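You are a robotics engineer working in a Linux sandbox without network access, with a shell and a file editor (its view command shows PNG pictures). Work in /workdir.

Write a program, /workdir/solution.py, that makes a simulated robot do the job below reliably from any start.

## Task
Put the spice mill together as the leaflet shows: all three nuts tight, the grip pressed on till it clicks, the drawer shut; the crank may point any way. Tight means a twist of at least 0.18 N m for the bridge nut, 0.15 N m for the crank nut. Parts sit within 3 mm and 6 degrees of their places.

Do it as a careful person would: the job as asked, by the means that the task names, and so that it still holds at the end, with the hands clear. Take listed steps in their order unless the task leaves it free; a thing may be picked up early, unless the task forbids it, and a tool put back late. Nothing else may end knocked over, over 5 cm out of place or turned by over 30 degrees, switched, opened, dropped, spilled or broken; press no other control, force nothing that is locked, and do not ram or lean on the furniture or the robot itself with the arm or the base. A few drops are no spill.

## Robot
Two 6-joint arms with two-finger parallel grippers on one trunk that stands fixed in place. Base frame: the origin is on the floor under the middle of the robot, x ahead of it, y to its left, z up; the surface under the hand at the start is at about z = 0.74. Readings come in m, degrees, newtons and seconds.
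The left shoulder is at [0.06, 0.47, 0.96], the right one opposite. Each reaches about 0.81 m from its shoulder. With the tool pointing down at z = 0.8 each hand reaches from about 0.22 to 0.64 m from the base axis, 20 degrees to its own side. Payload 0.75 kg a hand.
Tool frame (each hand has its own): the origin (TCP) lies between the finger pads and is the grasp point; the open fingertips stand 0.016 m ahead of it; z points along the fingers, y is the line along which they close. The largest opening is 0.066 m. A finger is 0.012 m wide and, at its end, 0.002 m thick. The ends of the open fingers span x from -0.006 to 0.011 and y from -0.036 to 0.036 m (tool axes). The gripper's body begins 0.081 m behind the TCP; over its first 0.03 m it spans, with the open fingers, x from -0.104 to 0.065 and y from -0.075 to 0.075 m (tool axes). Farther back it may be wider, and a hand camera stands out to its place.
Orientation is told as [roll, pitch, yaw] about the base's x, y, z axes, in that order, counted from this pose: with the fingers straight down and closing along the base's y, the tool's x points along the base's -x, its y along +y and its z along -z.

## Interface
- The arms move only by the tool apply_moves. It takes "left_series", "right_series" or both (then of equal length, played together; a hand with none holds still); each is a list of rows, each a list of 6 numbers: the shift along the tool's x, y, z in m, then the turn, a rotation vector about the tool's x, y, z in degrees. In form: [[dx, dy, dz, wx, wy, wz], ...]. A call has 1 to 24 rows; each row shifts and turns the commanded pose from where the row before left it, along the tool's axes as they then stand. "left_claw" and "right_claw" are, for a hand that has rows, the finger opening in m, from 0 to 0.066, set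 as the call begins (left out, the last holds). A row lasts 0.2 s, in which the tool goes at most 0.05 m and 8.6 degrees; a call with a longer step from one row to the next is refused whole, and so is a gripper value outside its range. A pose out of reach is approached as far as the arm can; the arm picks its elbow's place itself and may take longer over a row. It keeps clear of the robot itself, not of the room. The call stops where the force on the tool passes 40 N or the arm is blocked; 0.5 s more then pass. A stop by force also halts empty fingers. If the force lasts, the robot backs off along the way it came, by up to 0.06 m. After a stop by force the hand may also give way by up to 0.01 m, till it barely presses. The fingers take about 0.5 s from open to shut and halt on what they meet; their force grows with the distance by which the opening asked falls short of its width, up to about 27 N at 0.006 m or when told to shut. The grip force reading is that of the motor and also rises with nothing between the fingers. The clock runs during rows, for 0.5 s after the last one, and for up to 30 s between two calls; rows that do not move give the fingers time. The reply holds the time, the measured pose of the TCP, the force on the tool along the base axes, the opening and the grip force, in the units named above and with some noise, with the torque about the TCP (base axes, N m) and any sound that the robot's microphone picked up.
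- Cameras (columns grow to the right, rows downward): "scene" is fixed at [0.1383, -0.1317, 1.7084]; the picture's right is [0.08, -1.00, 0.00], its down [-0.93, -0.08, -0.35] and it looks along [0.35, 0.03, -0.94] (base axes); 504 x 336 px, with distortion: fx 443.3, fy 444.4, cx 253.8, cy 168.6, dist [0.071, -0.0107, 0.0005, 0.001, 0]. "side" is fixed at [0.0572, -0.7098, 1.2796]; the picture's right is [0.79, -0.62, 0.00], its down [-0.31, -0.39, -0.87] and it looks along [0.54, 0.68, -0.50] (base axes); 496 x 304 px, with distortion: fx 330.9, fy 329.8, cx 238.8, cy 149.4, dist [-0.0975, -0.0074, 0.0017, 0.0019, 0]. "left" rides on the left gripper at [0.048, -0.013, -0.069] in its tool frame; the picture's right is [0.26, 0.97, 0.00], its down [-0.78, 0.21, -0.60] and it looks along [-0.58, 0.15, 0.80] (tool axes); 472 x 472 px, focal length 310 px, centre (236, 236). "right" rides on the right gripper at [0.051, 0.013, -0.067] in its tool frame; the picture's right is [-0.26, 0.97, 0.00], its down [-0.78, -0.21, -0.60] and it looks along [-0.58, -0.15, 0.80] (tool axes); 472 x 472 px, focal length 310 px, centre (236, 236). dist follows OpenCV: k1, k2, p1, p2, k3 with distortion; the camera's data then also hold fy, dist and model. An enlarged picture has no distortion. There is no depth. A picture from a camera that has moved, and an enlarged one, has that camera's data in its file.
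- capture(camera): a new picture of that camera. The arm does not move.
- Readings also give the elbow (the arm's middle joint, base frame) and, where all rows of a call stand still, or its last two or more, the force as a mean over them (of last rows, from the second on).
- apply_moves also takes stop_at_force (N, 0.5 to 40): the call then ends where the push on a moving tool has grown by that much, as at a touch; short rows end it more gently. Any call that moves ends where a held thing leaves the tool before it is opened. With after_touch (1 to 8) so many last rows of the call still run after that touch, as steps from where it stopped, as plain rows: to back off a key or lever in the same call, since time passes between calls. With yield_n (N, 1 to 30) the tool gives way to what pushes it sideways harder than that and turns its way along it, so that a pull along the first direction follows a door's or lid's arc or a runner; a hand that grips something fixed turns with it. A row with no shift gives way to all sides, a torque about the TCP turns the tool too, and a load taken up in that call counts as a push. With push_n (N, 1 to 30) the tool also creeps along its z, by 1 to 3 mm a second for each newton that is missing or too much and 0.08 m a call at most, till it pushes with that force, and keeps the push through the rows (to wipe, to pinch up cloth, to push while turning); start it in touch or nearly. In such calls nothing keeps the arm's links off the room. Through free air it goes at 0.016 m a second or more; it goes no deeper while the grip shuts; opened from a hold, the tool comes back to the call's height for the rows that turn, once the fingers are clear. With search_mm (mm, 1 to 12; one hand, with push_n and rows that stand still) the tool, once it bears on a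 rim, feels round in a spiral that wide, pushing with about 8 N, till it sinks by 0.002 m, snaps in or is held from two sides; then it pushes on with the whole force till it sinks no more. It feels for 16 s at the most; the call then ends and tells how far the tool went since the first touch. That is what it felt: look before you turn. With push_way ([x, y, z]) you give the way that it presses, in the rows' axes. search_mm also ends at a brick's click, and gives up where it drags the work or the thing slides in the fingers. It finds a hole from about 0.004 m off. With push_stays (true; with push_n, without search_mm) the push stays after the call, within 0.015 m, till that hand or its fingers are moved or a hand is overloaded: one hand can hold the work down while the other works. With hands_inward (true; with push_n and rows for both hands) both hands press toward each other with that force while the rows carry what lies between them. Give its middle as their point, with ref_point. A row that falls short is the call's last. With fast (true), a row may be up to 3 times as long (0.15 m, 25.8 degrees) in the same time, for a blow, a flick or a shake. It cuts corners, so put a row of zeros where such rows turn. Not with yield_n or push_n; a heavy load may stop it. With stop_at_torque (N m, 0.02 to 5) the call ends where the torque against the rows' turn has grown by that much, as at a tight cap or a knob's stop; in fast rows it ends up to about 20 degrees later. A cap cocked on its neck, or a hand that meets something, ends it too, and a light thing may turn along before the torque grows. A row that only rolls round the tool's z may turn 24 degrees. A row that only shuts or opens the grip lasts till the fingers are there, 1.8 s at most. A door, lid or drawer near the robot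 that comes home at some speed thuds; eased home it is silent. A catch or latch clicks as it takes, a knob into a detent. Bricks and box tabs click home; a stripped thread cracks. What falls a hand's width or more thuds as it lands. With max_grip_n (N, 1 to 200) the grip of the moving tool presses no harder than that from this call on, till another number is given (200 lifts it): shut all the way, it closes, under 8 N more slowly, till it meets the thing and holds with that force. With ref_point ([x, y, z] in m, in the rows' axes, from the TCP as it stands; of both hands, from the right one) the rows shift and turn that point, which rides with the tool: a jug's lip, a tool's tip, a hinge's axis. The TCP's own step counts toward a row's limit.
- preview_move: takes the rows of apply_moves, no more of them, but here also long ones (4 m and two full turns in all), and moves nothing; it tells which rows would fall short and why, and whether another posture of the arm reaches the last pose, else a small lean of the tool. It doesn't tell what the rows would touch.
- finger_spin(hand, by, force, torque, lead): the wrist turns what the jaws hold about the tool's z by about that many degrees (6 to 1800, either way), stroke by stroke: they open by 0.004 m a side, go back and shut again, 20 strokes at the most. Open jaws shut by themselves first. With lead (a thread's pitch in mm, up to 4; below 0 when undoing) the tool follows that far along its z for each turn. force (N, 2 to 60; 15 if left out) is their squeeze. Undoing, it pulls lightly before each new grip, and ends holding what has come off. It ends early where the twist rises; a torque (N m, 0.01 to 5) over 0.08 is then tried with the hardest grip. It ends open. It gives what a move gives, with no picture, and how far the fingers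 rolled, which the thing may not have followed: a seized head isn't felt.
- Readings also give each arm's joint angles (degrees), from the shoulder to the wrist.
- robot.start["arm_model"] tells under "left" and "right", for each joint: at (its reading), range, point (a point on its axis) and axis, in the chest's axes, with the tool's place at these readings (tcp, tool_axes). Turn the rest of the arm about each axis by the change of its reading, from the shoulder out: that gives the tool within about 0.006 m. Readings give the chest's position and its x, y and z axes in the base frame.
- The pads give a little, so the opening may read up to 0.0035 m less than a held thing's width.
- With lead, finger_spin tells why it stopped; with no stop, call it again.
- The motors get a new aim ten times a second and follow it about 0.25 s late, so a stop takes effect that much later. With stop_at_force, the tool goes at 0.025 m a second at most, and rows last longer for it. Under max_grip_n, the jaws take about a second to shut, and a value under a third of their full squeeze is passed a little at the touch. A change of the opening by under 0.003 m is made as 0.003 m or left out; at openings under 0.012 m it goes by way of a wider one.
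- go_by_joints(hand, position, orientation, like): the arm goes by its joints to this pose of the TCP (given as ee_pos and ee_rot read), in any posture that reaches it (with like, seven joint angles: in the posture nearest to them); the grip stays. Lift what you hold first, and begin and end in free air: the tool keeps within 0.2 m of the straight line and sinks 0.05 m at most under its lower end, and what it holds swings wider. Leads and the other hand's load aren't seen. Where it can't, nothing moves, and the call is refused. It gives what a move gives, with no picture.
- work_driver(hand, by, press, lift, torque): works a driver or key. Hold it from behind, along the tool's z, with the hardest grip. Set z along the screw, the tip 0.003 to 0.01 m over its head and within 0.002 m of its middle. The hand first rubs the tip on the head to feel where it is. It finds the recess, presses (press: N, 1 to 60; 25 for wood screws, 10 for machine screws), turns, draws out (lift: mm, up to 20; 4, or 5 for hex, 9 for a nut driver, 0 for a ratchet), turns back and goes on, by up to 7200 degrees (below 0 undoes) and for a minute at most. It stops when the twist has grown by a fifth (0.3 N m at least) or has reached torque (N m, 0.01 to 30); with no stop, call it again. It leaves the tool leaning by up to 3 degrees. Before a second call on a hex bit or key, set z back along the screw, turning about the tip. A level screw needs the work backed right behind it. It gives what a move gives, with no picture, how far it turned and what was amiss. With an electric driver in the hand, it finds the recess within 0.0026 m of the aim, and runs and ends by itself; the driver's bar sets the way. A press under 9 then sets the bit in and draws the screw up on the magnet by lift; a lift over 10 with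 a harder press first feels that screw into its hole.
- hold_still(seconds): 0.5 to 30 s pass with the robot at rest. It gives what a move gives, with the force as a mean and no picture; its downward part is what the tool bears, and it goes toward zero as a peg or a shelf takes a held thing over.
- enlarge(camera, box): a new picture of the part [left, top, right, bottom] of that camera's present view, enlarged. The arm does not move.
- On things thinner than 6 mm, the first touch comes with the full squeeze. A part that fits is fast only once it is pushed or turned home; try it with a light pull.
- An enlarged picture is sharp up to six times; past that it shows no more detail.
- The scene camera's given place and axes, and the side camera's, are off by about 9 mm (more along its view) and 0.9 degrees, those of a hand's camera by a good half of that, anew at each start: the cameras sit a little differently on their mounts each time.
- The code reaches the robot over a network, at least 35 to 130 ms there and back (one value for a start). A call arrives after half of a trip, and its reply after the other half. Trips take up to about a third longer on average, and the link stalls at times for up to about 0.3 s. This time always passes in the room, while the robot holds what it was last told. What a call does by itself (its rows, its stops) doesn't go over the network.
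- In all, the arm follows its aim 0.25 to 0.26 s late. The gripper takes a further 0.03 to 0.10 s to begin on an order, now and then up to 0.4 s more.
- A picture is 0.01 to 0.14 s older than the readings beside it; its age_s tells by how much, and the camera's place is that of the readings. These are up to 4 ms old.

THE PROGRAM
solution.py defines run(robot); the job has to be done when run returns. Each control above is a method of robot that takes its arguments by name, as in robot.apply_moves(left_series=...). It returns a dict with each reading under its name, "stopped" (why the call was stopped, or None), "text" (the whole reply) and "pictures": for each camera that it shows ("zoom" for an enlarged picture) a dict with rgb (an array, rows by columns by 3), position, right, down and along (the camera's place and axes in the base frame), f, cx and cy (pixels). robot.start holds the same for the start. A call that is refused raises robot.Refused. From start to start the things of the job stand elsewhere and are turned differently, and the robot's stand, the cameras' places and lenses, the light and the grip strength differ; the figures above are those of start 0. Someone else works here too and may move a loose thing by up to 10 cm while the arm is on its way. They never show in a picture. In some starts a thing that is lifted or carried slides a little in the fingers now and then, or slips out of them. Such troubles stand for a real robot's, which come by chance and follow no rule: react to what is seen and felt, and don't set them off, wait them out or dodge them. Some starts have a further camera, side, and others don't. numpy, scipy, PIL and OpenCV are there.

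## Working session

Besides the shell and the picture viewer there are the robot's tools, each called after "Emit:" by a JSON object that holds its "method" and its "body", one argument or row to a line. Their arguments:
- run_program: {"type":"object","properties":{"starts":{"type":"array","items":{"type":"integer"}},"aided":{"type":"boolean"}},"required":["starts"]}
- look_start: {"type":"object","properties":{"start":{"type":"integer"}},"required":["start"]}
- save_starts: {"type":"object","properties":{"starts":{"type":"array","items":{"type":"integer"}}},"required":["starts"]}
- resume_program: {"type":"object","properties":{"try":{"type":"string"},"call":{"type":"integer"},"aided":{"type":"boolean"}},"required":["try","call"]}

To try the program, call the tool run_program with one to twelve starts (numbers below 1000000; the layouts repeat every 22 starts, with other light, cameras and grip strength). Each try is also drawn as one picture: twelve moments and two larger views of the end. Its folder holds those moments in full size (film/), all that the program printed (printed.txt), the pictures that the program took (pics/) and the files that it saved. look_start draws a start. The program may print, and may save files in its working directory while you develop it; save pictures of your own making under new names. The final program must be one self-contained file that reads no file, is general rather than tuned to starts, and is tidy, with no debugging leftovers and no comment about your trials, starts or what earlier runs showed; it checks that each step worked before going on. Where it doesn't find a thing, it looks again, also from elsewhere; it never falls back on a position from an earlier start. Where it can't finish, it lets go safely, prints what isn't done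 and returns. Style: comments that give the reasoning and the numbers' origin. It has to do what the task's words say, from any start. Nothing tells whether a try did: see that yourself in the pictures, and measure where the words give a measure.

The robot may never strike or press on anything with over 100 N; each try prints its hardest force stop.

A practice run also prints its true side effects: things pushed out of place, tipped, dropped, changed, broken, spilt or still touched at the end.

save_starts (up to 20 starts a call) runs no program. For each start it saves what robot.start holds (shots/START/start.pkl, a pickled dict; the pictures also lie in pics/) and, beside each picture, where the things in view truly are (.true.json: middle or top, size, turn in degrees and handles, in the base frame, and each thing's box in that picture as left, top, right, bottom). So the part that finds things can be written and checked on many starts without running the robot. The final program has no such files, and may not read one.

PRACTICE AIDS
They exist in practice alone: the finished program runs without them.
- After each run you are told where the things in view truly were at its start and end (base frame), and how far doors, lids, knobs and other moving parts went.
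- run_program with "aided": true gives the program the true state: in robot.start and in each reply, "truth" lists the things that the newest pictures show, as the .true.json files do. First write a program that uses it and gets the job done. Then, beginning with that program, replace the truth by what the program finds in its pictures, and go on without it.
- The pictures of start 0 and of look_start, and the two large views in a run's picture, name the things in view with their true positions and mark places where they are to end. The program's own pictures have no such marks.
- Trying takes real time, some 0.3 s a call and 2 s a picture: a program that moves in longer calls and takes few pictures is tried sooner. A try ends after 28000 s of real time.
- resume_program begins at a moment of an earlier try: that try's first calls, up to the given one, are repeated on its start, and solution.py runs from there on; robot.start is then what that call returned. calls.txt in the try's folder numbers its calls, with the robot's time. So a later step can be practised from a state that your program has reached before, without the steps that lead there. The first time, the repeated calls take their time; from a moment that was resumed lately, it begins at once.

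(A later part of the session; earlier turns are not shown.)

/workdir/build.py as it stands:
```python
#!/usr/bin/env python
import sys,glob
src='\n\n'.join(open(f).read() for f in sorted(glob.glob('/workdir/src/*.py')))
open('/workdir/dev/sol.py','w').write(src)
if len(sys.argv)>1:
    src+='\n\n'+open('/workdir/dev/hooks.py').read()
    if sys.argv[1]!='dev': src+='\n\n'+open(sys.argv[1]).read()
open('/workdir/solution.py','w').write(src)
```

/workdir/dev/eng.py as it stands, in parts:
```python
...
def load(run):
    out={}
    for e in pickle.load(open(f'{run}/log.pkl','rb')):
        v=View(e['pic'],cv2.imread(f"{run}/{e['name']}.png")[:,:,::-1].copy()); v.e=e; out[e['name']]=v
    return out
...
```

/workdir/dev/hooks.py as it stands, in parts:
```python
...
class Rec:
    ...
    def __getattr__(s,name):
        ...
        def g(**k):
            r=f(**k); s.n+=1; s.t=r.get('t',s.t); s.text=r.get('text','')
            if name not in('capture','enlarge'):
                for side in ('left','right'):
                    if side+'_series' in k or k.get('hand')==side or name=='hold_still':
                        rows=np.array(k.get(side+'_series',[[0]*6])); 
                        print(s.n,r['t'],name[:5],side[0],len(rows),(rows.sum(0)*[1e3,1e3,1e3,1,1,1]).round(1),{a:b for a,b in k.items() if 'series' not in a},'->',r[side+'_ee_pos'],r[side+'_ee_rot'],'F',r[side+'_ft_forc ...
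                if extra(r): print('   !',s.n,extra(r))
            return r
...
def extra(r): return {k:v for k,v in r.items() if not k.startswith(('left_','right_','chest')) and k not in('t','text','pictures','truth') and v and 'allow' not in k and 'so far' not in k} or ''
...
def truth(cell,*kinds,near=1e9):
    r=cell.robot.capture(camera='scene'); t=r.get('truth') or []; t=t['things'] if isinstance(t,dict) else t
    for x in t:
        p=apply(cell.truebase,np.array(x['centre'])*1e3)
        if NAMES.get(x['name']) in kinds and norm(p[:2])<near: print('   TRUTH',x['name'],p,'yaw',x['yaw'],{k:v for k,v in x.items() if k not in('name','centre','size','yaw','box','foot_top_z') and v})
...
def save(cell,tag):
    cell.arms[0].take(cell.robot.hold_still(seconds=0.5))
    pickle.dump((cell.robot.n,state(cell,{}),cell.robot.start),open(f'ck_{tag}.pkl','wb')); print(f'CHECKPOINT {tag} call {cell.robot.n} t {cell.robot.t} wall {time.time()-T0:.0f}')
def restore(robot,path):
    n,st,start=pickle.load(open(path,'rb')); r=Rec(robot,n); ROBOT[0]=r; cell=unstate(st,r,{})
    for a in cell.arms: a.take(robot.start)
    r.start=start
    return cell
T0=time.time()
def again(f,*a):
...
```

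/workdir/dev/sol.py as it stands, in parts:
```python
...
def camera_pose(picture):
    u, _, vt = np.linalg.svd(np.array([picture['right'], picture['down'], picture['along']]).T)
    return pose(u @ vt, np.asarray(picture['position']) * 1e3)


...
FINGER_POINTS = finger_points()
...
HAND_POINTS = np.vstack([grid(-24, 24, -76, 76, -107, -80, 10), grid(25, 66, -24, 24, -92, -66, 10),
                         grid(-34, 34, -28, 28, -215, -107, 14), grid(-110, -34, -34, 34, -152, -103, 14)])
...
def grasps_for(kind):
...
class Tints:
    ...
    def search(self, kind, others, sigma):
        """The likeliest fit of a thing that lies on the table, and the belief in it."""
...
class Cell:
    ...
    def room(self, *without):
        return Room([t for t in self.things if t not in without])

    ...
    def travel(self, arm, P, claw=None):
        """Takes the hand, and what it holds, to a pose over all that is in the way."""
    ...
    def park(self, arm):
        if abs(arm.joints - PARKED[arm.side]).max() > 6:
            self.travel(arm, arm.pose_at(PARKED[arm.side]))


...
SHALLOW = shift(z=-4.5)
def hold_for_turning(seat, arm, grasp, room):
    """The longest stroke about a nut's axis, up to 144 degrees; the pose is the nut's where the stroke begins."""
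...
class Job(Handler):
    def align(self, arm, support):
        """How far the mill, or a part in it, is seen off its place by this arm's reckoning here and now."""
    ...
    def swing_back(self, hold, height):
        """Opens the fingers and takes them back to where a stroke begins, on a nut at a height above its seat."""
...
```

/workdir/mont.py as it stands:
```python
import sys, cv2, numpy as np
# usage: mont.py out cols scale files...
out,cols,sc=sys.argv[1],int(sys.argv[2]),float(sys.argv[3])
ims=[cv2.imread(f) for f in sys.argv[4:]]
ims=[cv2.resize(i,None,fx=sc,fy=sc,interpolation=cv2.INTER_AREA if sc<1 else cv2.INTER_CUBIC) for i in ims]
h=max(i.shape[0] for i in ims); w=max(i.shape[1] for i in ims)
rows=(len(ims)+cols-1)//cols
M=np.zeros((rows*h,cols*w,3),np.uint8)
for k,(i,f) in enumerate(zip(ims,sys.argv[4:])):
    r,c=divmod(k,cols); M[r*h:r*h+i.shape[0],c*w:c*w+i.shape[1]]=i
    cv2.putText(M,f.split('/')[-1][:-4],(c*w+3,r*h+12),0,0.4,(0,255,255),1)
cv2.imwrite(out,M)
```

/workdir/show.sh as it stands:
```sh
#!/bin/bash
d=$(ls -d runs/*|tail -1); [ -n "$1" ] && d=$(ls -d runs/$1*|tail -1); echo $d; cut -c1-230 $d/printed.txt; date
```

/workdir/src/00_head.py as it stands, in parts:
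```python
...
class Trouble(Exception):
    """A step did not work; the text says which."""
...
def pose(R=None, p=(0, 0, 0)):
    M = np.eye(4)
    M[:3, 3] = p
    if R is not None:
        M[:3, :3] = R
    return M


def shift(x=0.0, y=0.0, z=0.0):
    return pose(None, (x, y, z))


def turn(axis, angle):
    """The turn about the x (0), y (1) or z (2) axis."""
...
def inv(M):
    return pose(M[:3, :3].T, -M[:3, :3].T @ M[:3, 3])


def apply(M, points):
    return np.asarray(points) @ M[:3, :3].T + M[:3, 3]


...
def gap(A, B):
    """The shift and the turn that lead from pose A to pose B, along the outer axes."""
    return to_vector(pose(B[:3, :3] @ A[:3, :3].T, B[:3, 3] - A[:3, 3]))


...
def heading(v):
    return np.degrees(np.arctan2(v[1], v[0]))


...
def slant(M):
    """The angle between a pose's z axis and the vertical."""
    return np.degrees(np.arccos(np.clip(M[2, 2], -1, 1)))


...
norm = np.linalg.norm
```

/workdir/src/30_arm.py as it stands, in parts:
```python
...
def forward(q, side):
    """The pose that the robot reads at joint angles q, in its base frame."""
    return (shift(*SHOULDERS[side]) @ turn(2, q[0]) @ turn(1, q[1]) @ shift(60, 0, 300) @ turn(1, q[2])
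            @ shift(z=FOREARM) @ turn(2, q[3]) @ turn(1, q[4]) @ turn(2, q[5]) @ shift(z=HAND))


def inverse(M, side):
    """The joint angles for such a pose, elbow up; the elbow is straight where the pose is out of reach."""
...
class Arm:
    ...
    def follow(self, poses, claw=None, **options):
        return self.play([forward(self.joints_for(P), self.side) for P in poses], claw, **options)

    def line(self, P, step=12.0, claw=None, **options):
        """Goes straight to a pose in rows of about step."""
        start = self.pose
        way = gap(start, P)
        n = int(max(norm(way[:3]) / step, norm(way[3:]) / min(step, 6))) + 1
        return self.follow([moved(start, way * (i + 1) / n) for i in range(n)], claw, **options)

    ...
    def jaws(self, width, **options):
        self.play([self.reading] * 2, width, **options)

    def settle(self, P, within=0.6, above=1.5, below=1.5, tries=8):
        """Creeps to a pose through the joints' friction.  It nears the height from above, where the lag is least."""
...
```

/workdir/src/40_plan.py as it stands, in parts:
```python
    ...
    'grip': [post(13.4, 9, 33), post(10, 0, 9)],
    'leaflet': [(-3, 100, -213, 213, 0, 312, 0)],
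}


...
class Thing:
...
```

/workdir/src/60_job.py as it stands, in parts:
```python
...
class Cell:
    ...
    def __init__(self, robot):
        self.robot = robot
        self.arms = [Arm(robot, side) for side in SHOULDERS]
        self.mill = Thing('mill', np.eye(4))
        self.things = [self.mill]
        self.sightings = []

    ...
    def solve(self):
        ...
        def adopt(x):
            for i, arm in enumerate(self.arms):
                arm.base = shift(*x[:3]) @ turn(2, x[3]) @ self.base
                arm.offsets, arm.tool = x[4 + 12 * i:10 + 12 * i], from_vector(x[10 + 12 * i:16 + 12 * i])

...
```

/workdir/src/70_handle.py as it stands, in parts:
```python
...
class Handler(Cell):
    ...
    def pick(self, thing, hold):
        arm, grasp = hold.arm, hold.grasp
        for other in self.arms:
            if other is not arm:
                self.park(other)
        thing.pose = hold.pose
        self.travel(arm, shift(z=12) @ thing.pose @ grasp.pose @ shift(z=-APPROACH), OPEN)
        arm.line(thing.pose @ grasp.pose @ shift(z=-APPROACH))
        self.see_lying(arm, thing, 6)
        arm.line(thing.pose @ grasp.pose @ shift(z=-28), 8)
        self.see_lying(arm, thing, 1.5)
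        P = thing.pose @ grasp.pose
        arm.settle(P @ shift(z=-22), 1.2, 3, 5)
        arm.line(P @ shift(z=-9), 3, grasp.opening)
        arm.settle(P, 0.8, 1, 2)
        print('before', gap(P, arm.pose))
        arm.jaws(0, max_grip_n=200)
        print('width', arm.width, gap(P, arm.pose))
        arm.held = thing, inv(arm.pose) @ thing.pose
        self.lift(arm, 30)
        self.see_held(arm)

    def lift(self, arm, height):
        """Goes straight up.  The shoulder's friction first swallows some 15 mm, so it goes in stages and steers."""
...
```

```bash
cd /workdir && grep -h "robot's body" runs/024_start9/moves.txt | cut -c1-420; python mont.py /tmp/m.png 2 1.5 start0/pics/000_scene.png start0/pics/000_side.png shots/9/pics/000_scene.png shots/4/pics/000_side.png 2>&1 | tail -1; ls shots/9/pics shots/4/pics
```

```text
619 823.7 apply r 24 [353.8 412.8  50.2   7.  -38.8  29. ] {'right_claw': 0.066} -> [0.2524, -0.0539, 0.8165] [-6.4, -46.0, -33.9] F [-2.0, -6.3, 5.9] T [0.04, 0.4, 0.22] w 0.0659 2.0 {'right hand out of reach, approached as far as the arm can': "row 24 (row 24: the arm would meet the robot's body; short by 0.012 m and 1.0 degrees)"}
620 824.5 apply r 2 [23.9  0.6 -0.5 -1.9  0.3  2.3] {} -> [0.2524, -0.0538, 0.8166] [-6.4, -46.0, -33.9] F [-1.1, -5.6, 5.9] T [0.05, 0.39, 0.17] w 0.0659 2.3 {'right hand out of reach, approached as far as the arm can': "row 1 (row 1: the arm would meet the robot's body; short by 0.012 m and 1.0 degrees)"}
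622 825.4 apply r 5 [25.4  1.1 26.1 -2.1 -0.   2.5] {} -> [0.2525, -0.0537, 0.8166] [-6.3, -46.1, -33.9] F [-1.0, -5.9, 6.1] T [0.08, 0.4, 0.2] w 0.0659 1.5 {'right hand out of reach, approached as far as the arm can': "row 1 (row 1: the arm would meet the robot's body; short by 0.008 m and 1.0 degrees)"}
632 855.0 apply r 17 [26.1 -1.  43.5 -2.   0.1  1.8] {'right_claw': 0.042} -> [0.253, -0.0519, 0.8154] [-4.2, -46.3, -36.4] F [-0.5, -0.2, 1.1] T [-0.04, -0.02, -0.03] w 0.0416 0.0 {'right hand out of reach, approached as far as the arm can': "row 1 (row 1: the arm would meet the robot's body; short by 0.003 m and 0.0 degrees)"}
shots/4/pics:
000_left.json
000_left.png
000_left.true.json
000_right.json
000_right.png
000_right.true.json
000_scene.json
000_scene.png
000_scene.true.json
000_side.json
000_side.png
000_side.true.json

shots/9/pics:
000_left.json
000_left.png
000_left.true.json
000_right.json
000_right.png
000_right.true.json
000_scene.json
000_scene.png
000_scene.true.json
000_side.json
000_side.png
000_side.true.json
```

View /tmp/m.png

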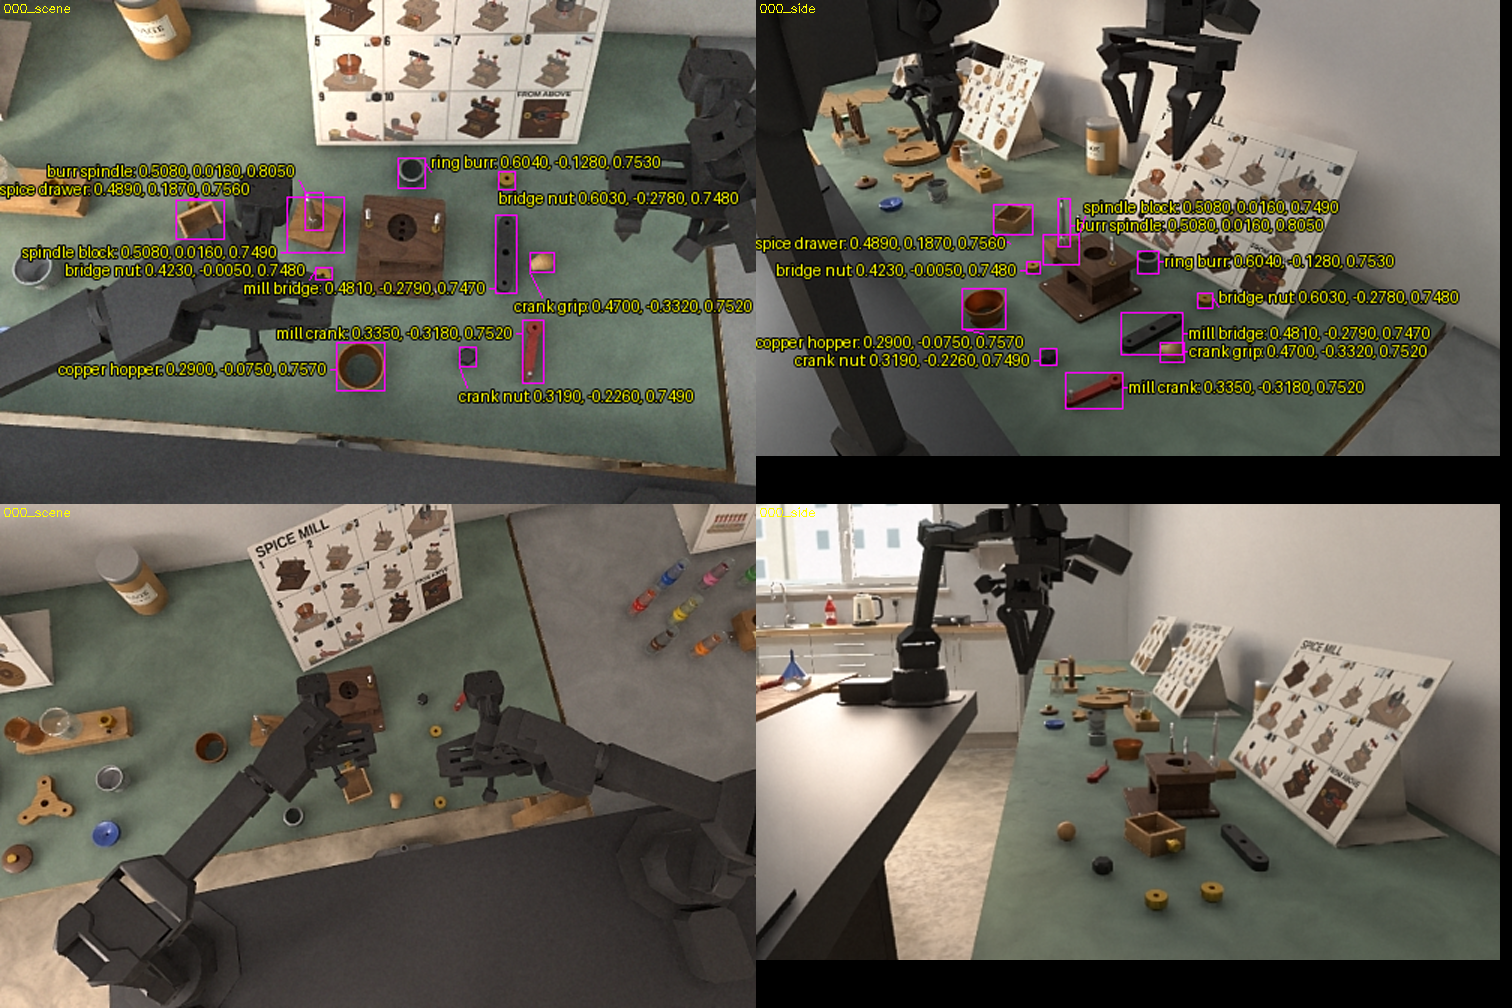

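```bash
cd /workdir && cat > dev/plate.py <<'EOF'
from refit import *
for s,pts in ((0,[(0,425),(400,463),(731,494)]),(9,[(180,887-504),(400,851-504),(640,806-504)]),):
    st=pickle.load(open(f'/workdir/shots/{s}/start.pkl','rb')); p=st['pictures']['scene']; C=camera_pose(p)
    K=np.array([[p['f'],0,p['cx']],[0,p.get('fy',p['f']),p['cy']],[0,0,1]])
    u=cv2.undistortPoints(np.array(pts,float)[:,None]/1.5,K,np.array(p.get('dist',[0]*5),float))[:,0]
    r=np.c_[u,np.ones(len(u))]@C[:3,:3].T; print(s,C[:3,3]+r*(833-C[2,3])/r[:,2:])
n,st,start=pickle.load(open('/workdir/runs/024_start9/ck_nut_on.pkl','rb')); a=st['arms'][1]
R=Rotation.from_euler('xyz',[-6.4,-46.0,-33.9],degrees=True).as_matrix()@np.diag([-1,1,-1]); M=pose(R,(252.4,-53.9,816.5))
T=forward(inverse(M,'right')+a['offsets'],'right')@a['tool']
for X in (M,T):
    f=FINGER_POINTS+(0,33,0); P=apply(X,np.vstack([HAND_POINTS,f,f*(1,-1,1)]))
    for x in (170,180,190,200): print(x,round(P[P[:,0]<x,2].min(),1),end='; ')
    print(P[P[:,2]<833,0].min())
EOF
cd dev && python plate.py
```

```text
0 [[ 197.05  352.57  833.  ]
 [ 188.88 -151.63  833.  ]
 [ 191.14 -552.05  833.  ]]
9 [[ 210.27  442.59  833.  ]
 [ 195.63   19.52  833.  ]
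 [ 195.81 -460.2   833.  ]]
170 816.4; 180 815.0; 190 813.5; 200 812.7; 155.18224346566444
170 814.3; 180 813.3; 190 812.8; 200 812.3; 151.74053156706614
```

```bash
cd /workdir && python - <<'EOF'
p='src/40_plan.py'; s=open(p).read()
s=s.replace("""    'leaflet': [(-3, 100, -213, 213, 0, 312, 0)],
""","""    'leaflet': [(-3, 100, -213, 213, 0, 312, 0)],
    'stand': [(-300, 208, -700, 700, 0, 843, 0)],       # the plate that carries the arms, in the base frame
""")
open(p,'w').write(s)
p='src/60_job.py'; s=open(p).read()
s=s.replace("""        self.mill = Thing('mill', np.eye(4))
        self.things = [self.mill]
""","""        self.mill, self.stand = Thing('mill', np.eye(4)), Thing('stand', np.eye(4))
        self.things = [self.mill, self.stand]
""")
s=s.replace("""            for i, arm in enumerate(self.arms):
                arm.base = shift(*x[:3]) @ turn(2, x[3]) @ self.base
""","""            self.stand.pose = shift(*x[:3]) @ turn(2, x[3]) @ self.base
            for i, arm in enumerate(self.arms):
                arm.base = self.stand.pose
""")
open(p,'w').write(s)
p='src/70_handle.py'; s=open(p).read()
s=s.replace("""        print('before', gap(P, arm.pose))
        arm.jaws(0, max_grip_n=200)
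        print('width', arm.width, gap(P, arm.pose))
""","""        print('before', gap(P, arm.pose))
        if norm(gap(P, arm.pose)[:3]) > 5:
            raise Trouble(f'the hand did not get to the {thing.kind}')
        arm.jaws(0, max_grip_n=200)
        print('width', arm.width, gap(P, arm.pose))
        if not -4.5 < arm.width - grasp.width < 3:
            raise Trouble(f'the fingers missed the {thing.kind}')
""")
open(p,'w').write(s)
p='dev/hooks.py'; s=open(p).read()
s=s.replace("""    r.start=start
""","""    r.start=start
    if not hasattr(cell,'stand'): cell.stand=Thing('stand',cell.arms[0].base); cell.things.append(cell.stand)
""")
s=s.replace("if extra(r): print('   !',s.n,extra(r))","if extra(r): print('   !',s.n,str(extra(r))[:150])")
open(p,'w').write(s)
EOF
./build.py dev/x8.py
```

```text
(no output)
```

Emit:
{"method": "resume_program", "body": {
  "try": "023_start9",
  "call": 614,
  "aided": true
}}

```text
start 9: the program ran to its end; ended at 1083 s after 163 calls; force stops 0; side effects: none; picture: runs/025_start9/film.png
truly, at the start (base frame, m): spice drawer middle [0.352, 0.106, 0.756], turned 100.0 degrees; burr spindle middle [0.499, 0.277, 0.805], turned -103.0 degrees; ring burr middle [0.298, 0.246, 0.753], turned -163.0 degrees; copper hopper middle [0.479, 0.4, 0.757], turned -138.0 degrees; mill bridge middle [0.352, -0.193, 0.747], turned 40.0 degrees; mill crank middle [0.503, -0.181, 0.752], turned 138.0 degrees; bridge nut middle [0.427, -0.095, 0.748], turned -69.0 degrees; bridge nut middle [0.268, -0.071, 0.748], turned 22.0 degrees; crank nut middle [0.507, -0.082, 0.749], turned -9.0 degrees; crank grip middle [0.291, 0.023, 0.752], turned -125.0 degrees; spindle block middle [0.499, 0.277,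 0.749], turned -103.0 degrees
truly, at the end (base frame, m): spice drawer middle [0.352, 0.106, 0.756], turned 100.0 degrees; burr spindle middle [0.537, 0.08, 0.845], turned -123.0 degrees; ring burr middle [0.536, 0.08, 0.811], turned -57.0 degrees; copper hopper middle [0.536, 0.081, 0.831], turned 159.0 degrees; mill bridge middle [0.537, 0.08, 0.855], turned 89.0 degrees; mill crank middle [0.503, -0.181, 0.752], turned 138.0 degrees; bridge nut middle [0.537, 0.128, 0.87], turned -152.0 degrees; bridge nut middle [0.537, 0.032, 0.871], turned 179.0 degrees; crank nut middle [0.507, -0.082, 0.749], turned -9.0 degrees; crank grip middle [0.291, 0.023, 0.752], turned -125.0 degrees; leaflet middle [0.777, 0.001, 0.873], turned -74.0 degrees; spindle block middle [0.492, 0.279, 0.749], turned -103.0 degrees; drip dish middle [0.337, 0.64, 0.748], turned -90.0 degrees; steel infuser middle [0.447, 0.61, 0.763], turned -90.0 degrees
3 131.  ] yaw -113.0 {}
1 164.0 [-4.6 -6.9  7.7] [-0.1   0.09  0.26] 24.299999999999997
   TRUTH bridge nut [  0.23  47.67 130.  ] yaw -152.0 {}
   TRUTH bridge nut [  0.23 -48.33 131.  ] yaw -120.0 {}
2 156.0 [-5.9 -6.8  8. ] [-0.13  0.11  0.17] 24.299999999999997
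   TRUTH bridge nut [  0.23  47.67 130.  ] yaw -152.0 {}
   TRUTH bridge nut [  0.23 -48.33 131.  ] yaw -127.0 {}
3 148.0 [-6.2 -6.4  7.6] [-0.09  0.1   0.18] 24.299999999999997
   TRUTH bridge nut [  0.23  47.67 130.  ] yaw -152.0 {}
   TRUTH bridge nut [  0.23 -48.33 131.  ] yaw -135.0 {}
4 139.0 [-5.3 -5.3  5.7] [-0.01  0.08  0.13] 24.299999999999997
   TRUTH bridge nut [  0.23  47.67 130.  ] yaw -152.0 {}
   TRUTH bridge nut [  0.23 -48.33 131.  ] yaw -143.0 {}
5 131.0 [ 0.6  0.8 -2.2] [0.11 0.   0.19] 24.299999999999997
   TRUTH bridge nut [  0.23  47.67 130.  ] yaw -152.0 {}
   TRUTH bridge nut [  0.23 -48.33 131.  ] yaw -151.0 {}
6 123.0 [ 0.1 -0.5 -2.1] [ 0.2  -0.05  0.18] 24.299999999999997
   TRUTH bridge nut [  0.23  47.67 130.  ] yaw -152.0 {}
   TRUTH bridge nut [  0.23 -48.33 131.  ] yaw -159.0 {}
7 116.0 [-1.3 -2.5 -1.7] [ 0.16 -0.03  0.21] 24.299999999999997
   TRUTH bridge nut [  0.23  47.67 130.  ] yaw -152.0 {}
   TRUTH bridge nut [  0.23 -48.33 131.  ] yaw -167.0 {}
8 107.0 [-2.4 -4.5 -0.1] [0.19 0.01 0.2 ] 24.299999999999997
   TRUTH bridge nut [  0.23  47.67 130.  ] yaw -152.0 {}
   TRUTH bridge nut [  0.23 -48.33 131.  ] yaw -175.0 {}
9 99.0 [-4.7 -6.5 -0.7] [ 0.17 -0.04  0.16] 24.299999999999997
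   TRUTH bridge nut [  0.23  47.67 130.  ] yaw -152.0 {}
   TRUTH bridge nut [  0.23 -48.33 131.  ] yaw 177.0 {}
10 92.0 [-3.7 -4.8  0.9] [0.   0.08 0.2 ] 24.299999999999997
   TRUTH bridge nut [  0.23  47.67 130.  ] yaw -152.0 {}
   TRUTH bridge nut [  0.23 -48.33 131.  ] yaw 170.0 {}
11 85.0 [-1.4  0.7 -0.2] [-0.12 -0.17 -0.11] 0.0
   TRUTH bridge nut [  0.23  47.67 130.  ] yaw -152.0 {}
   TRUTH bridge nut [  0.23 -48.33 131.  ] yaw 178.0 {}
   ! 773 {'stopped': 'stopped in row 1 (right hand): the held thing left the tool; the commanded pose is now the measured one', 'stopped in row 1 (right hand)'
12 85.0 [-2.9  0.2 -1. ] [0.01 0.02 0.06] 0.0
   TRUTH bridge nut [  0.23  47.67 130.  ] yaw -152.0 {}
   TRUTH bridge nut [  0.23 -48.33 131.  ] yaw 178.0 {}
13 77.0 [ 1.5  2.4 -2. ] [ 0.   -0.01  0.01] 0.0
   TRUTH bridge nut [  0.23  47.67 130.  ] yaw -152.0 {}
   TRUTH bridge nut [  0.23 -48.33 131.  ] yaw 179.0 {}
   TRUTH mill bridge [  0.23  -0.33 115.  ] yaw 89.0 {'tilt': 1}
```

```bash
cd /workdir && ./show.sh | grep -v "47.67 130" | cut -c1-150 | head -75
```

```text
runs/025_start9
   TRUTH mill bridge [  1.23   0.67 116.  ] yaw 90.0 {'tilt': 2}
PLAN nut right 0.6 1.6 [-6.36  0.   17.36] 45 [  0.   -48.   122.     0.     0.    88.31]
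   see 622 nut 0.79 n261 d [ 0.93  1.27 -0.22 -0.3  -0.16 -0.  ]
   see 624 nut 0.78 n359 d [-0.    0.08 -0.07 -0.03  0.01 -0.  ]
before [ 0.55 -0.06  0.09  0.32  0.21 -0.04]
width 24.9 [ 1.04  0.54  0.1   0.4   0.3  -0.01]
   see 637 nut 0.88 n354 d [ 0.57  0.56 -0.08 -0.06  0.06 -0.14]
stroke 78
    sink [ 1.13 -0.06  3.54 -0.11  0.23 -0.22] 0 [0.2 0.  1.2]
    sink [-0.61 -1.1  -6.55 -0.51  0.07  0.31] 0 [2.  1.8 0.2]
   see 643 mill 0.79 n111 d [ 0.28 -0.14 -0.62  0.13  0.02  0.28]
   see 644 nut 0.86 n355 d [ 0.06  0.12 -0.11 -0.07  0.01  0.42]
    sink [-0.84  0.24  4.38  0.49 -0.06  0.06] 3.9 [ 3.9  2.5 -1.4]
    sink [-0.86  0.23  4.38  0.29  0.01 -0.06] 7.9 [-0.5  0.2  0.2]
    sink [-0.56  0.33  4.58  0.29 -0.13 -0.11] 11.1 [ 1.2  2.3 -1. ]
    sink [-0.34  0.64  4.27  0.59 -0.12 -0.11] 13.8 [3.  1.1 3.8]
    sink [-0.23  0.74  4.17  0.69 -0.19 -0.18] 16.7 [-0.5 -1.5  4.6]
    sink [-0.23  0.74  4.17  0.69 -0.19 -0.18] 19.7 [-4.1 -4.5  3.1]
    sink [-0.02  0.94  3.97  0.99 -0.04 -0.24] 22.5 [-5.8 -7.6  6.6]
LEFT 3.9693428661357757
   see 657 nut 0.87 n357 d [-0.11 -1.76 -0.12 -1.86  0.08  0.34]
part at [  0.65 -48.   129.02  -0.66   0.58  88.38]
   TRUTH bridge nut [  0.23 -48.33 136.  ] yaw -54.0 {'tilt': 1}
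CHECKPOINT nut_on call 659 t 865.5 wall 42
   stroke -78.0 [-3.5 -3.9  2.1] [0.17 0.14 0.06] 24.3
PULL [-1.04  0.13  0.86 -0.84  1.13  0.06] [  9.    9.1 -13.3]
   TRUTH bridge nut [  0.23 -48.33 136.  ] yaw -125.0 {}
[-0.44  0.49  0.25 -0.72 -0.17 -0.4 ] [-4.8 -3.9  7.9]
   back [ 5.69 -3.5  11.53 -0.02 -0.6   0.07] [-0.6  0.2  1.7]
   see 671 nut 0.89 n293 d [-0.34 -0.29  0.67 -0.19  0.1  -0.  ]
Z 6.28 6.951768411586315 885.5
   stroke -78.0 [-0.7 -3.2 -8.2] [0.13 0.03 0.05] 24.3
   back [ 3.55  3.3  22.32  0.95 -2.04  0.17] [-0.2 -1.1  0.3]
   stroke -78.0 [-1.4 -3.   0.1] [0.19 0.06 0.02] 24.3
   back [ 1.31  0.36  3.55 -0.61 -0.9  -0.03] [0.7 1.7 0.6]
   stroke -78.0 [-4.  -4.9  2. ] [0.11 0.07 0.  ] 24.9
   back [ 1.89 -0.53  2.07 -0.14 -0.09 -0.26] [-1.  -1.4  1.3]
   stroke -78.0 [ 2.7  1.1 -0.4] [0.17 0.02 0.05] 24.9
   back [-0.29 -1.42  1.19 -0.64  0.04 -0.13] [ 0.1 -0.6  0.4]
   stroke -78.0 [-2.9 -3.9  1.7] [0.11 0.06 0.04] 24.3
   back [ 0.02  0.07 -0.59 -0.73 -0.25 -0.01] [0.1 0.4 0.7]
   see 687 nut 0.84 n293 d [ 0.03 -0.55  0.87 -0.24  0.08 -0.  ]
Z 5.2 6.07829016449773 924.2
   stroke -78.0 [ 1.  -1.6 -1.9] [ 0.1  -0.02  0.07] 24.5
   back [ 1.03 -2.42  4.51 -0.33 -0.3  -0.59] [-2.1 -1.4  0.4]
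   stroke -78.0 [ 0.7 -0.9 -1.2] [0.1  0.04 0.03] 24.9
   back [ 0.27  0.96  7.03 -0.33 -0.31 -0.27] [0.2 0.5 0.7]
   stroke -78.0 [-3.6 -3.4  1.1] [0.17 0.08 0.02] 24.3
   back [ 2.19 -1.95  1.46 -0.93 -0.4   0.06] [-0.6 -0.1  0.9]
   stroke -78.0 [ 1.6  0.4 -2.9] [ 0.22 -0.05  0.06] 24.3
   back [-0.85 -0.71  3.67 -0.43 -0.32  0.12] [2.2 0.4 0.6]
   stroke -78.0 [-4.3 -6.3  0.8] [0.12 0.08 0.02] 24.9
   back [ 0.93  0.37  3.09 -0.23 -0.38  0.05] [0.  1.3 0.8]
   see 705 nut 0.88 n294 d [-0.08 -0.18  0.9  -0.16  0.13 -0.  ]
Z 4.12 5.023674259481723 965.1
   stroke -78.0 [ 0.3  0.  -4.2] [0.12 0.06 0.1 ] 24.3
   back [ 3.   -0.86 10.2  -0.21 -1.03 -0.18] [-0.2 -0.5  0.8]
   stroke -77.0 [ 1.2  0.9 -1.2] [0.14 0.01 0.05] 24.5
   back [-1.73  0.11  1.51 -0.44 -0.09 -0.48] [1.2 1.6 0.6]
   stroke -78.0 [-5.7 -7.   2.2] [0.11 0.08 0.03] 24.9
   back [ 0.33  1.97  3.33 -0.22 -0.52  0.11] [-0.3 -0.9  0.3]
   stroke -78.0 [-2.5 -4.   0.4] [0.2  0.03 0.03] 24.3
   back [ 2.37 -0.46  1.66 -0.83 -0.33  0.04] [1.1 0.5 1.3]
   stroke -78.0 [ 0.3 -2.  -7.6] [0.08 0.07 0.04] 24.3
   back [ 4.59 -0.28 17.96  0.51 -1.5  -0.27] [-3.7 -2.   0.9]
   see 723 nut 0.88 n293 d [ 0.02 -0.38  0.54 -0.2   0.11 -0.  ]
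Z 3.04 3.5753385510490716 1007.2
   stroke -78.0 [-1.7 -2.2 -0.8] [ 0.14 -0.02  0.07] 24.9
   back [-0.82 -0.41  0.58 -0.53 -0.17 -0.05] [-4.  -3.7  0. ]
   stroke -78.0 [-3.2 -5.2  0.7] [0.24 0.1  0.02] 24.3
   back [ 1.15  0.37  4.8  -0.22 -0.67 -0.03] [ 0.3 -0.2  0.2]
   stroke -78.0 [-2.4 -3.   1.2] [0.14 0.05 0.05] 24.5
   back [-0.36  0.98  1.52 -0.24  0.05 -0.13] [-0.2 -0.5  0.7]
   stroke -78.0 [-3.5 -5.1  2.4] [0.13 0.06 0.07] 24.9
```

```bash
cd /workdir && ./show.sh | grep -v "47.67 130" | cut -c1-150 | sed -n 76,112p
```

```text
   back [-0.78 -0.99 -3.07 -0.64 -0.17 -0.26] [-3.5 -3.1  1. ]
   stroke -78.0 [-9.2 -9.8  2.4] [0.09 0.13 0.08] 24.3
   back [ 2.22  0.95  1.75 -0.33 -0.46 -0.01] [-2.1 -0.9  1.6]
   see 736 nut 0.84 n297 d [-0.12 -0.29  0.42 -0.19  0.02 -0.  ]
Z 1.96 2.374103701439921 1041.6
   stroke -77.0 [ 1.   0.2 -1.8] [ 0.2  -0.01  0.18] 24.3
   back [ 2.63 -2.63  2.56 -0.44 -0.17 -0.44] [0.4 0.4 1.1]
   stroke -78.0 [-1.4 -2.9  0.2] [0.16 0.04 0.17] 24.9
   back [ 0.04  0.71  5.66  0.38 -0.71 -0.53] [0.3 0.  1.1]
   ! 743 {'stopped': 'stopped in row 7 (right hand): the torque grew by the amount asked; the commanded pose is now the measured one', 'stopped in row
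   stroke -33.0 [ 1.5  2.2 -4.8] [-0.05 -0.06 -0.11] 24.3
   back [ 0.04 -0.42  2.98 -0.24  0.12  0.04] [-4.1 -2.6  0.2]
   see 745 nut 0.88 n296 d [ 0.12 -0.21  0.55 -0.23  0.04 -0.  ]
Z 1.43 1.9811960198079959 1063.1
CHECKPOINT snug call 746 t 1064.3 wall 191
   TRUTH mill bridge [  0.23   0.67 115.  ] yaw 89.0 {'tilt': 1}
   TRUTH bridge nut [  0.23 -48.33 131.  ] yaw -109.0 {}
0 172.0 [-3.7 -5.2  7.1] [-0.04  0.02  0.23] 24.299999999999997
   TRUTH bridge nut [  0.23 -48.33 131.  ] yaw -113.0 {}
1 164.0 [-4.6 -6.9  7.7] [-0.1   0.09  0.26] 24.299999999999997
   TRUTH bridge nut [  0.23 -48.33 131.  ] yaw -120.0 {}
2 156.0 [-5.9 -6.8  8. ] [-0.13  0.11  0.17] 24.299999999999997
   TRUTH bridge nut [  0.23 -48.33 131.  ] yaw -127.0 {}
3 148.0 [-6.2 -6.4  7.6] [-0.09  0.1   0.18] 24.299999999999997
   TRUTH bridge nut [  0.23 -48.33 131.  ] yaw -135.0 {}
4 139.0 [-5.3 -5.3  5.7] [-0.01  0.08  0.13] 24.299999999999997
   TRUTH bridge nut [  0.23 -48.33 131.  ] yaw -143.0 {}
5 131.0 [ 0.6  0.8 -2.2] [0.11 0.   0.19] 24.299999999999997
   TRUTH bridge nut [  0.23 -48.33 131.  ] yaw -151.0 {}
6 123.0 [ 0.1 -0.5 -2.1] [ 0.2  -0.05  0.18] 24.299999999999997
   TRUTH bridge nut [  0.23 -48.33 131.  ] yaw -159.0 {}
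7 116.0 [-1.3 -2.5 -1.7] [ 0.16 -0.03  0.21] 24.299999999999997
   TRUTH bridge nut [  0.23 -48.33 131.  ] yaw -167.0 {}
8 107.0 [-2.4 -4.5 -0.1] [0.19 0.01 0.2 ] 24.299999999999997
   TRUTH bridge nut [  0.23 -48.33 131.  ] yaw -175.0 {}
9 99.0 [-4.7 -6.5 -0.7] [ 0.17 -0.04  0.16] 24.299999999999997
   TRUTH bridge nut [  0.23 -48.33 131.  ] yaw 177.0 {}
```

```bash
cd /workdir && cat > dev/rel.py <<'EOF'
"""hand poses (tip centre) in the mill frame from moves.txt: rel.py run ck first last x y"""
import re,sys
from refit import *
run,ck,a,b,x,y=sys.argv[1:7]
n,st,start=pickle.load(open(f'/workdir/runs/{run}/ck_{ck}.pkl','rb'))
for l in open(f'/workdir/runs/{run}/moves.txt'):
    k=l.split()
    if int(a)<=int(k[0])<=int(b):
        arm=st['arms'][k[3]=='r']; side=arm['side']
        m=re.search(r"-> (\[.*?\]) (\[.*?\]) F (\[.*?\]) T (\[.*?\]) w (\S+) (\S+)",l)
        M=pose(Rotation.from_euler('xyz',eval(m[2]),degrees=True).as_matrix()@np.diag([-1,1,-1]),np.array(eval(m[1]))*1e3); q=inverse(M,side)
        T=shift(-float(x),-float(y),0)@inv(st.get('seen',np.eye(4)))@arm['base']@forward(q+arm['offsets'],side)@arm['tool']
        az=heading(T[:2,1])-90; R=turn(2,-az); tip=apply(R@T,(0,0,16))
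        print(k[0],k[1],round(az),round(180-slant(T),1),'tip',tip,'F',R[:3,:3]@eval(m[3]),'T',m[4],m[5],m[6],'q',q.round())
EOF
cd dev && python rel.py 025_start9 snug 738 775 0 -48
```

```text
738 1048.6 88 44.6 tip [ -0.86  -2.83 135.46] F [ 0.41 -0.38  1.1 ] T [-0.09, 0.05, 0.01] 0.0424 0.0 q [ 37.  62.  32.  38.  61. -65.]
739 1049.6 88 44.9 tip [  1.54  -0.03 132.31] F [ 1.15 -1.77  0.3 ] T [-0.09, 0.02, 0.03] 0.0424 0.1 q [ 37.  62.  33.  39.  60. -66.]
740 1052.6 11 44.3 tip [  1.53  -0.09 131.74] F [-1.91 -2.59  0.2 ] T [0.16, 0.04, 0.17] 0.0249 33.4 q [ 55.  58.  41. -38.  54.  57.]
741 1056.0 88 45.4 tip [  2.57  -0.24 138.5 ] F [ 0.01 -0.3   1.1 ] T [-0.04, 0.02, 0.06] 0.042 0.0 q [ 37.  60.  35.  39.  59. -66.]
742 1057.2 88 45.1 tip [  2.96   1.2  132.14] F [-0.73  0.88  0.4 ] T [-0.06, 0.03, 0.03] 0.042 0.1 q [ 37.  62.  33.  39.  60. -66.]
743 1059.7 55 44.9 tip [  3.37   0.32 132.08] F [ 2.66  0.04 -4.8 ] T [-0.05, -0.06, -0.11] 0.0243 33.0 q [ 44.  48.  60.  15.  29. -23.]
744 1063.1 88 44.8 tip [  1.31  -0.02 135.6 ] F [-2.72  4.02  0.2 ] T [-0.08, 0.07, 0.06] 0.0424 0.1 q [ 37.  62.  32.  38.  61. -65.]
746 1064.3 19 7.3 tip [-58.27 569.95 377.74] F [ 0.16  0.16 -0.7 ] T [0.01, 0.02, 0.0] 0.0424 0.0 q [ 23. -20.  97.  -2. 100.   2.]
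746 1064.3 88 44.8 tip [  1.41  -0.11 135.6 ] F [-2.11  3.84  0.1 ] T [-0.07, 0.05, 0.07] 0.0424 0.1 q [ 37.  62.  32.  38.  61. -65.]
748 1065.6 88 45.0 tip [  1.84   0.54 135.73] F [-2.61  0.43  2.2 ] T [-0.14, 0.13, 0.03] 0.0243 33.5 q [ 37.  62.  32.  39.  61. -65.]
749 1066.7 82 45.0 tip [  2.48   0.36 135.19] F [-5.68  2.91  7.1 ] T [-0.04, 0.02, 0.23] 0.0243 33.2 q [ 38.  56.  43.  38.  52. -62.]
751 1068.0 74 45.0 tip [  2.53   0.19 135.24] F [-7.92  2.47  7.7 ] T [-0.1, 0.09, 0.26] 0.0243 33.2 q [ 40.  52.  51.  35.  43. -55.]
753 1069.3 66 44.9 tip [  2.67   0.01 134.74] F [-8.62  2.6   8.  ] T [-0.13, 0.11, 0.17] 0.0243 33.2 q [ 42.  50.  56.  29.  36. -44.]
755 1070.5 57 44.6 tip [  2.78   0.34 134.83] F [-8.73  1.79  7.6 ] T [-0.09, 0.1, 0.18] 0.0243 33.2 q [ 44.  48.  59.  18.  31. -28.]
757 1072.0 49 45.2 tip [  2.72   0.49 134.85] F [-7.48  0.52  5.7 ] T [-0.01, 0.08, 0.13] 0.0243 32.7 q [46. 47. 61.  4. 27. -8.]
759 1073.3 41 45.1 tip [  2.21   0.29 135.08] F [ 0.98  0.21 -2.2 ] T [0.11, 0.0, 0.19] 0.0243 33.3 q [ 48.  47.  61. -11.  28.  12.]
761 1074.6 33 45.2 tip [  2.19   0.22 135.14] F [-0.19 -0.47 -2.1 ] T [0.2, -0.05, 0.18] 0.0243 32.8 q [ 50.  48.  59. -24.  31.  30.]
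763 1075.8 25 44.9 tip [  2.19   0.25 135.06] F [-2.24 -1.71 -1.7 ] T [0.16, -0.03, 0.21] 0.0243 33.0 q [ 52.  50.  55. -32.  38.  43.]
765 1077.1 17 44.9 tip [  2.23   0.09 134.89] F [-3.61 -3.61 -0.1 ] T [0.19, 0.01, 0.2] 0.0243 33.2 q [ 54.  54.  48. -37.  46.  53.]
767 1078.4 9 44.5 tip [  2.35  -0.01 134.99] F [-5.65 -5.69 -0.7 ] T [0.17, -0.04, 0.16] 0.0243 33.1 q [ 55.  59.  38. -39.  56.  58.]
769 1079.6 1 44.5 tip [  2.04  -0.71 134.86] F [-3.81 -4.72  0.9 ] T [0.0, 0.08, 0.2] 0.0243 32.9 q [ 57.  69.  17. -39.  70.  59.]
771 1080.9 -5 45.0 tip [-19.44  -0.16 132.18] F [-1.45  0.58 -0.2 ] T [-0.12, -0.17, -0.11] 0.0 0.0 q [ 59.  69.  18. -42.  74.  67.]
773 1081.4 -6 44.4 tip [-17.69  -5.24 129.68] F [-2.91 -0.09 -1.  ] T [0.01, 0.02, 0.06] 0.0 26.2 q [ 59.  70.  16. -42.  75.  67.]
775 1082.7 -14 44.1 tip [-22.89 -27.12 116.33] F [ 0.89  2.69 -2.  ] T [0.0, -0.01, 0.01] 0.0 25.8 q [ 59.  70.  19. -44.  79.  74.]
```

```bash
cd /workdir && cat > dev/x9.py <<'EOF'
def twist(arm,axis): return (arm.torque+np.cross(arm.pose[:3,3]-axis[:3,3],arm.force)/1e3)[2]
def curve(c,hold,z,n):
    arm=hold.arm; axis=c.seen@hold.pose
    for s in range(n):
        arm.jaws(0); out=[]
        for k in range(int(hold.stroke/19)):
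            st=arm.pose; arm.follow([axis@turn(2,-a)@inv(axis)@st for a in (6.3,12.6,19)]); out.append(twist(arm,axis))
        print('twists',np.array(out),arm.force,arm.width); truth(c,'nut','bridge',near=90)
        c.swing_back(hold,z)
def run(robot):
    c=restore(robot,'/workdir/runs/025_start9/ck_snug.pkl'); hold=c.hold; arm=hold.arm
    curve(c,hold,1,7)
    arm.line(shift(z=12)@arm.pose@shift(z=-45),6); c.park(arm)
    nut=[t for t in c.things if t.kind=='nut' and t.pose[1,3]>0][0]; room=c.room(nut)
    hold=min((hold_for_turning(nut.pose,a,g,room) for a in c.arms for g in grasps_for('nut')),key=lambda h:h.cost+h.grasp.cost); arm=hold.arm
    print(arm.side,hold.stroke,180-slant(hold.grasp.pose))
    P=hold.pose@hold.grasp.pose@SHALLOW
    c.travel(arm,shift(z=22)@P,42); c.seen=c.align(arm,c.mill); arm.settle(c.seen@P,2,2,2)
    c.hold=hold; save(c,'at1')
    curve(c,hold,0,4)
    arm.line(shift(z=12)@arm.pose@shift(z=-45),6); save(c,'nuts')
EOF
./build.py dev/x9.py
```

```text
(no output)
```

Emit:
{"method": "resume_program", "body": {
  "try": "025_start9",
  "call": 746,
  "aided": true
}}

```text
start 9: the program ran to its end; ended at 1218 s after 108 calls; force stops 0; side effects: none; picture: runs/026_start9/film.png
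truly, at the start (base frame, m): spice drawer middle [0.352, 0.106, 0.756], turned 100.0 degrees; burr spindle middle [0.499, 0.277, 0.805], turned -103.0 degrees; ring burr middle [0.298, 0.246, 0.753], turned -163.0 degrees; copper hopper middle [0.479, 0.4, 0.757], turned -138.0 degrees; mill bridge middle [0.352, -0.193, 0.747], turned 40.0 degrees; mill crank middle [0.503, -0.181, 0.752], turned 138.0 degrees; bridge nut middle [0.427, -0.095, 0.748], turned -69.0 degrees; bridge nut middle [0.268, -0.071, 0.748], turned 22.0 degrees; crank nut middle [0.507, -0.082, 0.749], turned -9.0 degrees; crank grip middle [0.291, 0.023, 0.752], turned -125.0 degrees; spindle block middle [0.499, 0.277, 0.749], turned -103.0 degrees
truly, at the end (base frame, m): spice drawer middle [0.352, 0.106, 0.756], turned 100.0 degrees; burr spindle middle [0.537, 0.08, 0.845], turned -123.0 degrees; ring burr middle [0.536, 0.08, 0.811], turned -57.0 degrees; copper hopper middle [0.536, 0.081, 0.831], turned 159.0 degrees; mill bridge middle [0.537, 0.08, 0.855], turned 89.0 degrees; mill crank middle [0.503, -0.181, 0.752], turned 138.0 degrees; bridge nut middle [0.537, 0.128, 0.87], turned -152.0 degrees; bridge nut middle [0.537, 0.032, 0.87], turned 29.0 degrees; crank nut middle [0.507, -0.082, 0.749], turned -9.0 degrees; crank grip middle [0.291, 0.023, 0.752], turned -125.0 degrees; spindle block middle [0.492, 0.279, 0.749], turned -103.0 degrees; leaflet middle [0.777, 0.001, 0.873], turned -74.0 degrees; cacao vial middle [0.527, -0.62, 0.784], turned -69.0 degrees
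4.299999999999997
   TRUTH mill bridge [  0.23  -0.33 115.  ] yaw 89.0 {}
   TRUTH bridge nut [  0.23  47.67 130.  ] yaw -152.0 {}
   TRUTH bridge nut [  0.23 -48.33 130.  ] yaw 61.0 {}
   back [ 1.92 -0.1   4.48  0.76 -0.28 -1.11] [ 1.1 -0.6  1. ]
twists [0.39 0.27 0.17 0.42] [-1.  -3.4 -0.7] 24.5
   TRUTH mill bridge [  0.23  -0.33 115.  ] yaw 89.0 {}
   TRUTH bridge nut [  0.23  47.67 130.  ] yaw -152.0 {}
   TRUTH bridge nut [  0.23 -48.33 130.  ] yaw 35.0 {}
   back [ 0.75 -0.78 -0.42  0.46  0.   -1.14] [-6.2 -2.7 -0.3]
twists [0.29 0.14 0.12 0.44] [-3.8 -5.4 -0.6] 24.299999999999997
   TRUTH mill bridge [  0.23  -0.33 115.  ] yaw 89.0 {}
   TRUTH bridge nut [  0.23  47.67 130.  ] yaw -152.0 {}
   TRUTH bridge nut [  0.23 -48.33 130.  ] yaw 31.0 {}
   back [ 1.64 -1.68  3.38  0.76 -0.07 -1.11] [-1.3  0.1 -0.1]
twists [0.45 0.06 0.2  0.35] [-3.6 -4.7 -1.3] 24.299999999999997
   TRUTH mill bridge [  0.23  -0.33 115.  ] yaw 89.0 {}
   TRUTH bridge nut [  0.23  47.67 130.  ] yaw -151.0 {}
   TRUTH bridge nut [  0.23 -48.33 130.  ] yaw 29.0 {}
   back [ 3.6  -1.41  6.78  0.77 -0.49 -1.43] [0.6 1.  1.7]
left 126 20.0
   see 808 mill 0.91 n50 d [ 0.34  0.64 -0.93 -0.17 -0.04  0.14]
CHECKPOINT at1 call 811 t 1158.9 wall 252
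twists [0.07 0.22 0.31 0.11 0.33 0.3 ] [-4.7  3.   0.4] 24.299999999999997
   TRUTH mill bridge [  0.23  -0.33 115.  ] yaw 89.0 {}
   TRUTH bridge nut [  0.23  47.67 130.  ] yaw -152.0 {}
   TRUTH bridge nut [  0.23 -48.33 130.  ] yaw 29.0 {}
   back [-0.84 -1.68  3.22 -0.34 -0.48 -1.7 ] [-1.2  0.4  0.8]
twists [0.09 0.25 0.27 0.1  0.32 0.27] [-5.3  2.4 -0.2] 24.299999999999997
   TRUTH mill bridge [  0.23  -0.33 115.  ] yaw 89.0 {}
   TRUTH bridge nut [  0.23  47.67 130.  ] yaw -152.0 {}
   TRUTH bridge nut [  0.23 -48.33 130.  ] yaw 29.0 {}
   back [ 1.69 -0.65  5.72 -0.65 -0.9  -1.25] [-0.7 -0.2  0.8]
twists [ 0.05  0.36 -0.02  0.27  0.19  0.3 ] [ 7.8 -6.4 -0.1] 23.8
   TRUTH mill bridge [  0.23  -0.33 115.  ] yaw 89.0 {}
   TRUTH bridge nut [  0.23  47.67 130.  ] yaw -152.0 {}
   TRUTH bridge nut [  0.23 -48.33 130.  ] yaw 29.0 {}
   back [-3.11  2.05  2.74  0.32  1.02 -1.5 ] [ 0.  -0.9  1. ]
twists [0.07 0.22 0.28 0.04 0.36 0.19] [-2.4  0.6  2.7] 24.299999999999997
   TRUTH mill bridge [  0.23  -0.33 115.  ] yaw 89.0 {}
   TRUTH bridge nut [  0.23  47.67 130.  ] yaw -152.0 {}
   TRUTH bridge nut [  0.23 -48.33 130.  ] yaw 29.0 {}
   back [ 0.48  0.33  1.57  0.04 -0.43 -1.35] [-0.4  1.1  0.1]
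CHECKPOINT nuts call 854 t 1218.3 wall 307
```

```bash
cd /workdir && ./show.sh | cut -c1-150 | head -36
```

```text
runs/026_start9
twists [0.17 0.23 0.26 0.22] [-0.6 -2.1 -1.4] 24.299999999999997
   TRUTH mill bridge [  0.23  -0.33 115.  ] yaw 89.0 {'tilt': 1}
   TRUTH bridge nut [  0.23  47.67 130.  ] yaw -152.0 {}
   TRUTH bridge nut [  0.23 -48.33 131.  ] yaw -179.0 {}
   back [ 1.35 -0.12  5.2   0.07 -0.23 -0.42] [-1.4 -1.   0.6]
twists [0.22 0.23 0.31 0.34] [ 1.8  0.3 -1.7] 24.299999999999997
   TRUTH mill bridge [  0.23  -0.33 115.  ] yaw 89.0 {}
   TRUTH bridge nut [  0.23  47.67 130.  ] yaw -152.0 {}
   TRUTH bridge nut [  0.23 -48.33 131.  ] yaw 122.0 {}
   back [ 0.98 -1.3   4.78  0.26  0.01 -1.53] [-0.4  1.   0.5]
twists [0.31 0.28 0.17 0.32] [-3.9 -4.3  0.4] 24.299999999999997
   TRUTH mill bridge [  0.23  -0.33 115.  ] yaw 89.0 {}
   TRUTH bridge nut [  0.23  47.67 130.  ] yaw -152.0 {}
   TRUTH bridge nut [  0.23 -48.33 130.  ] yaw 90.0 {}
   back [ 0.83  0.21  5.19  0.87 -0.21 -0.64] [-0.1  0.9  1.5]
twists [0.35 0.32 0.1  0.43] [-2.5 -4.1  0.4] 24.299999999999997
   TRUTH mill bridge [  0.23  -0.33 115.  ] yaw 89.0 {}
   TRUTH bridge nut [  0.23  47.67 130.  ] yaw -152.0 {}
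   TRUTH bridge nut [  0.23 -48.33 130.  ] yaw 61.0 {}
   back [ 1.92 -0.1   4.48  0.76 -0.28 -1.11] [ 1.1 -0.6  1. ]
twists [0.39 0.27 0.17 0.42] [-1.  -3.4 -0.7] 24.5
   TRUTH mill bridge [  0.23  -0.33 115.  ] yaw 89.0 {}
   TRUTH bridge nut [  0.23  47.67 130.  ] yaw -152.0 {}
   TRUTH bridge nut [  0.23 -48.33 130.  ] yaw 35.0 {}
   back [ 0.75 -0.78 -0.42  0.46  0.   -1.14] [-6.2 -2.7 -0.3]
twists [0.29 0.14 0.12 0.44] [-3.8 -5.4 -0.6] 24.299999999999997
   TRUTH mill bridge [  0.23  -0.33 115.  ] yaw 89.0 {}
   TRUTH bridge nut [  0.23  47.67 130.  ] yaw -152.0 {}
   TRUTH bridge nut [  0.23 -48.33 130.  ] yaw 31.0 {}
   back [ 1.64 -1.68  3.38  0.76 -0.07 -1.11] [-1.3  0.1 -0.1]
twists [0.45 0.06 0.2  0.35] [-3.6 -4.7 -1.3] 24.299999999999997
   TRUTH mill bridge [  0.23  -0.33 115.  ] yaw 89.0 {}
   TRUTH bridge nut [  0.23  47.67 130.  ] yaw -151.0 {}
   TRUTH bridge nut [  0.23 -48.33 130.  ] yaw 29.0 {}
   back [ 3.6  -1.41  6.78  0.77 -0.49 -1.43] [0.6 1.  1.7]
```

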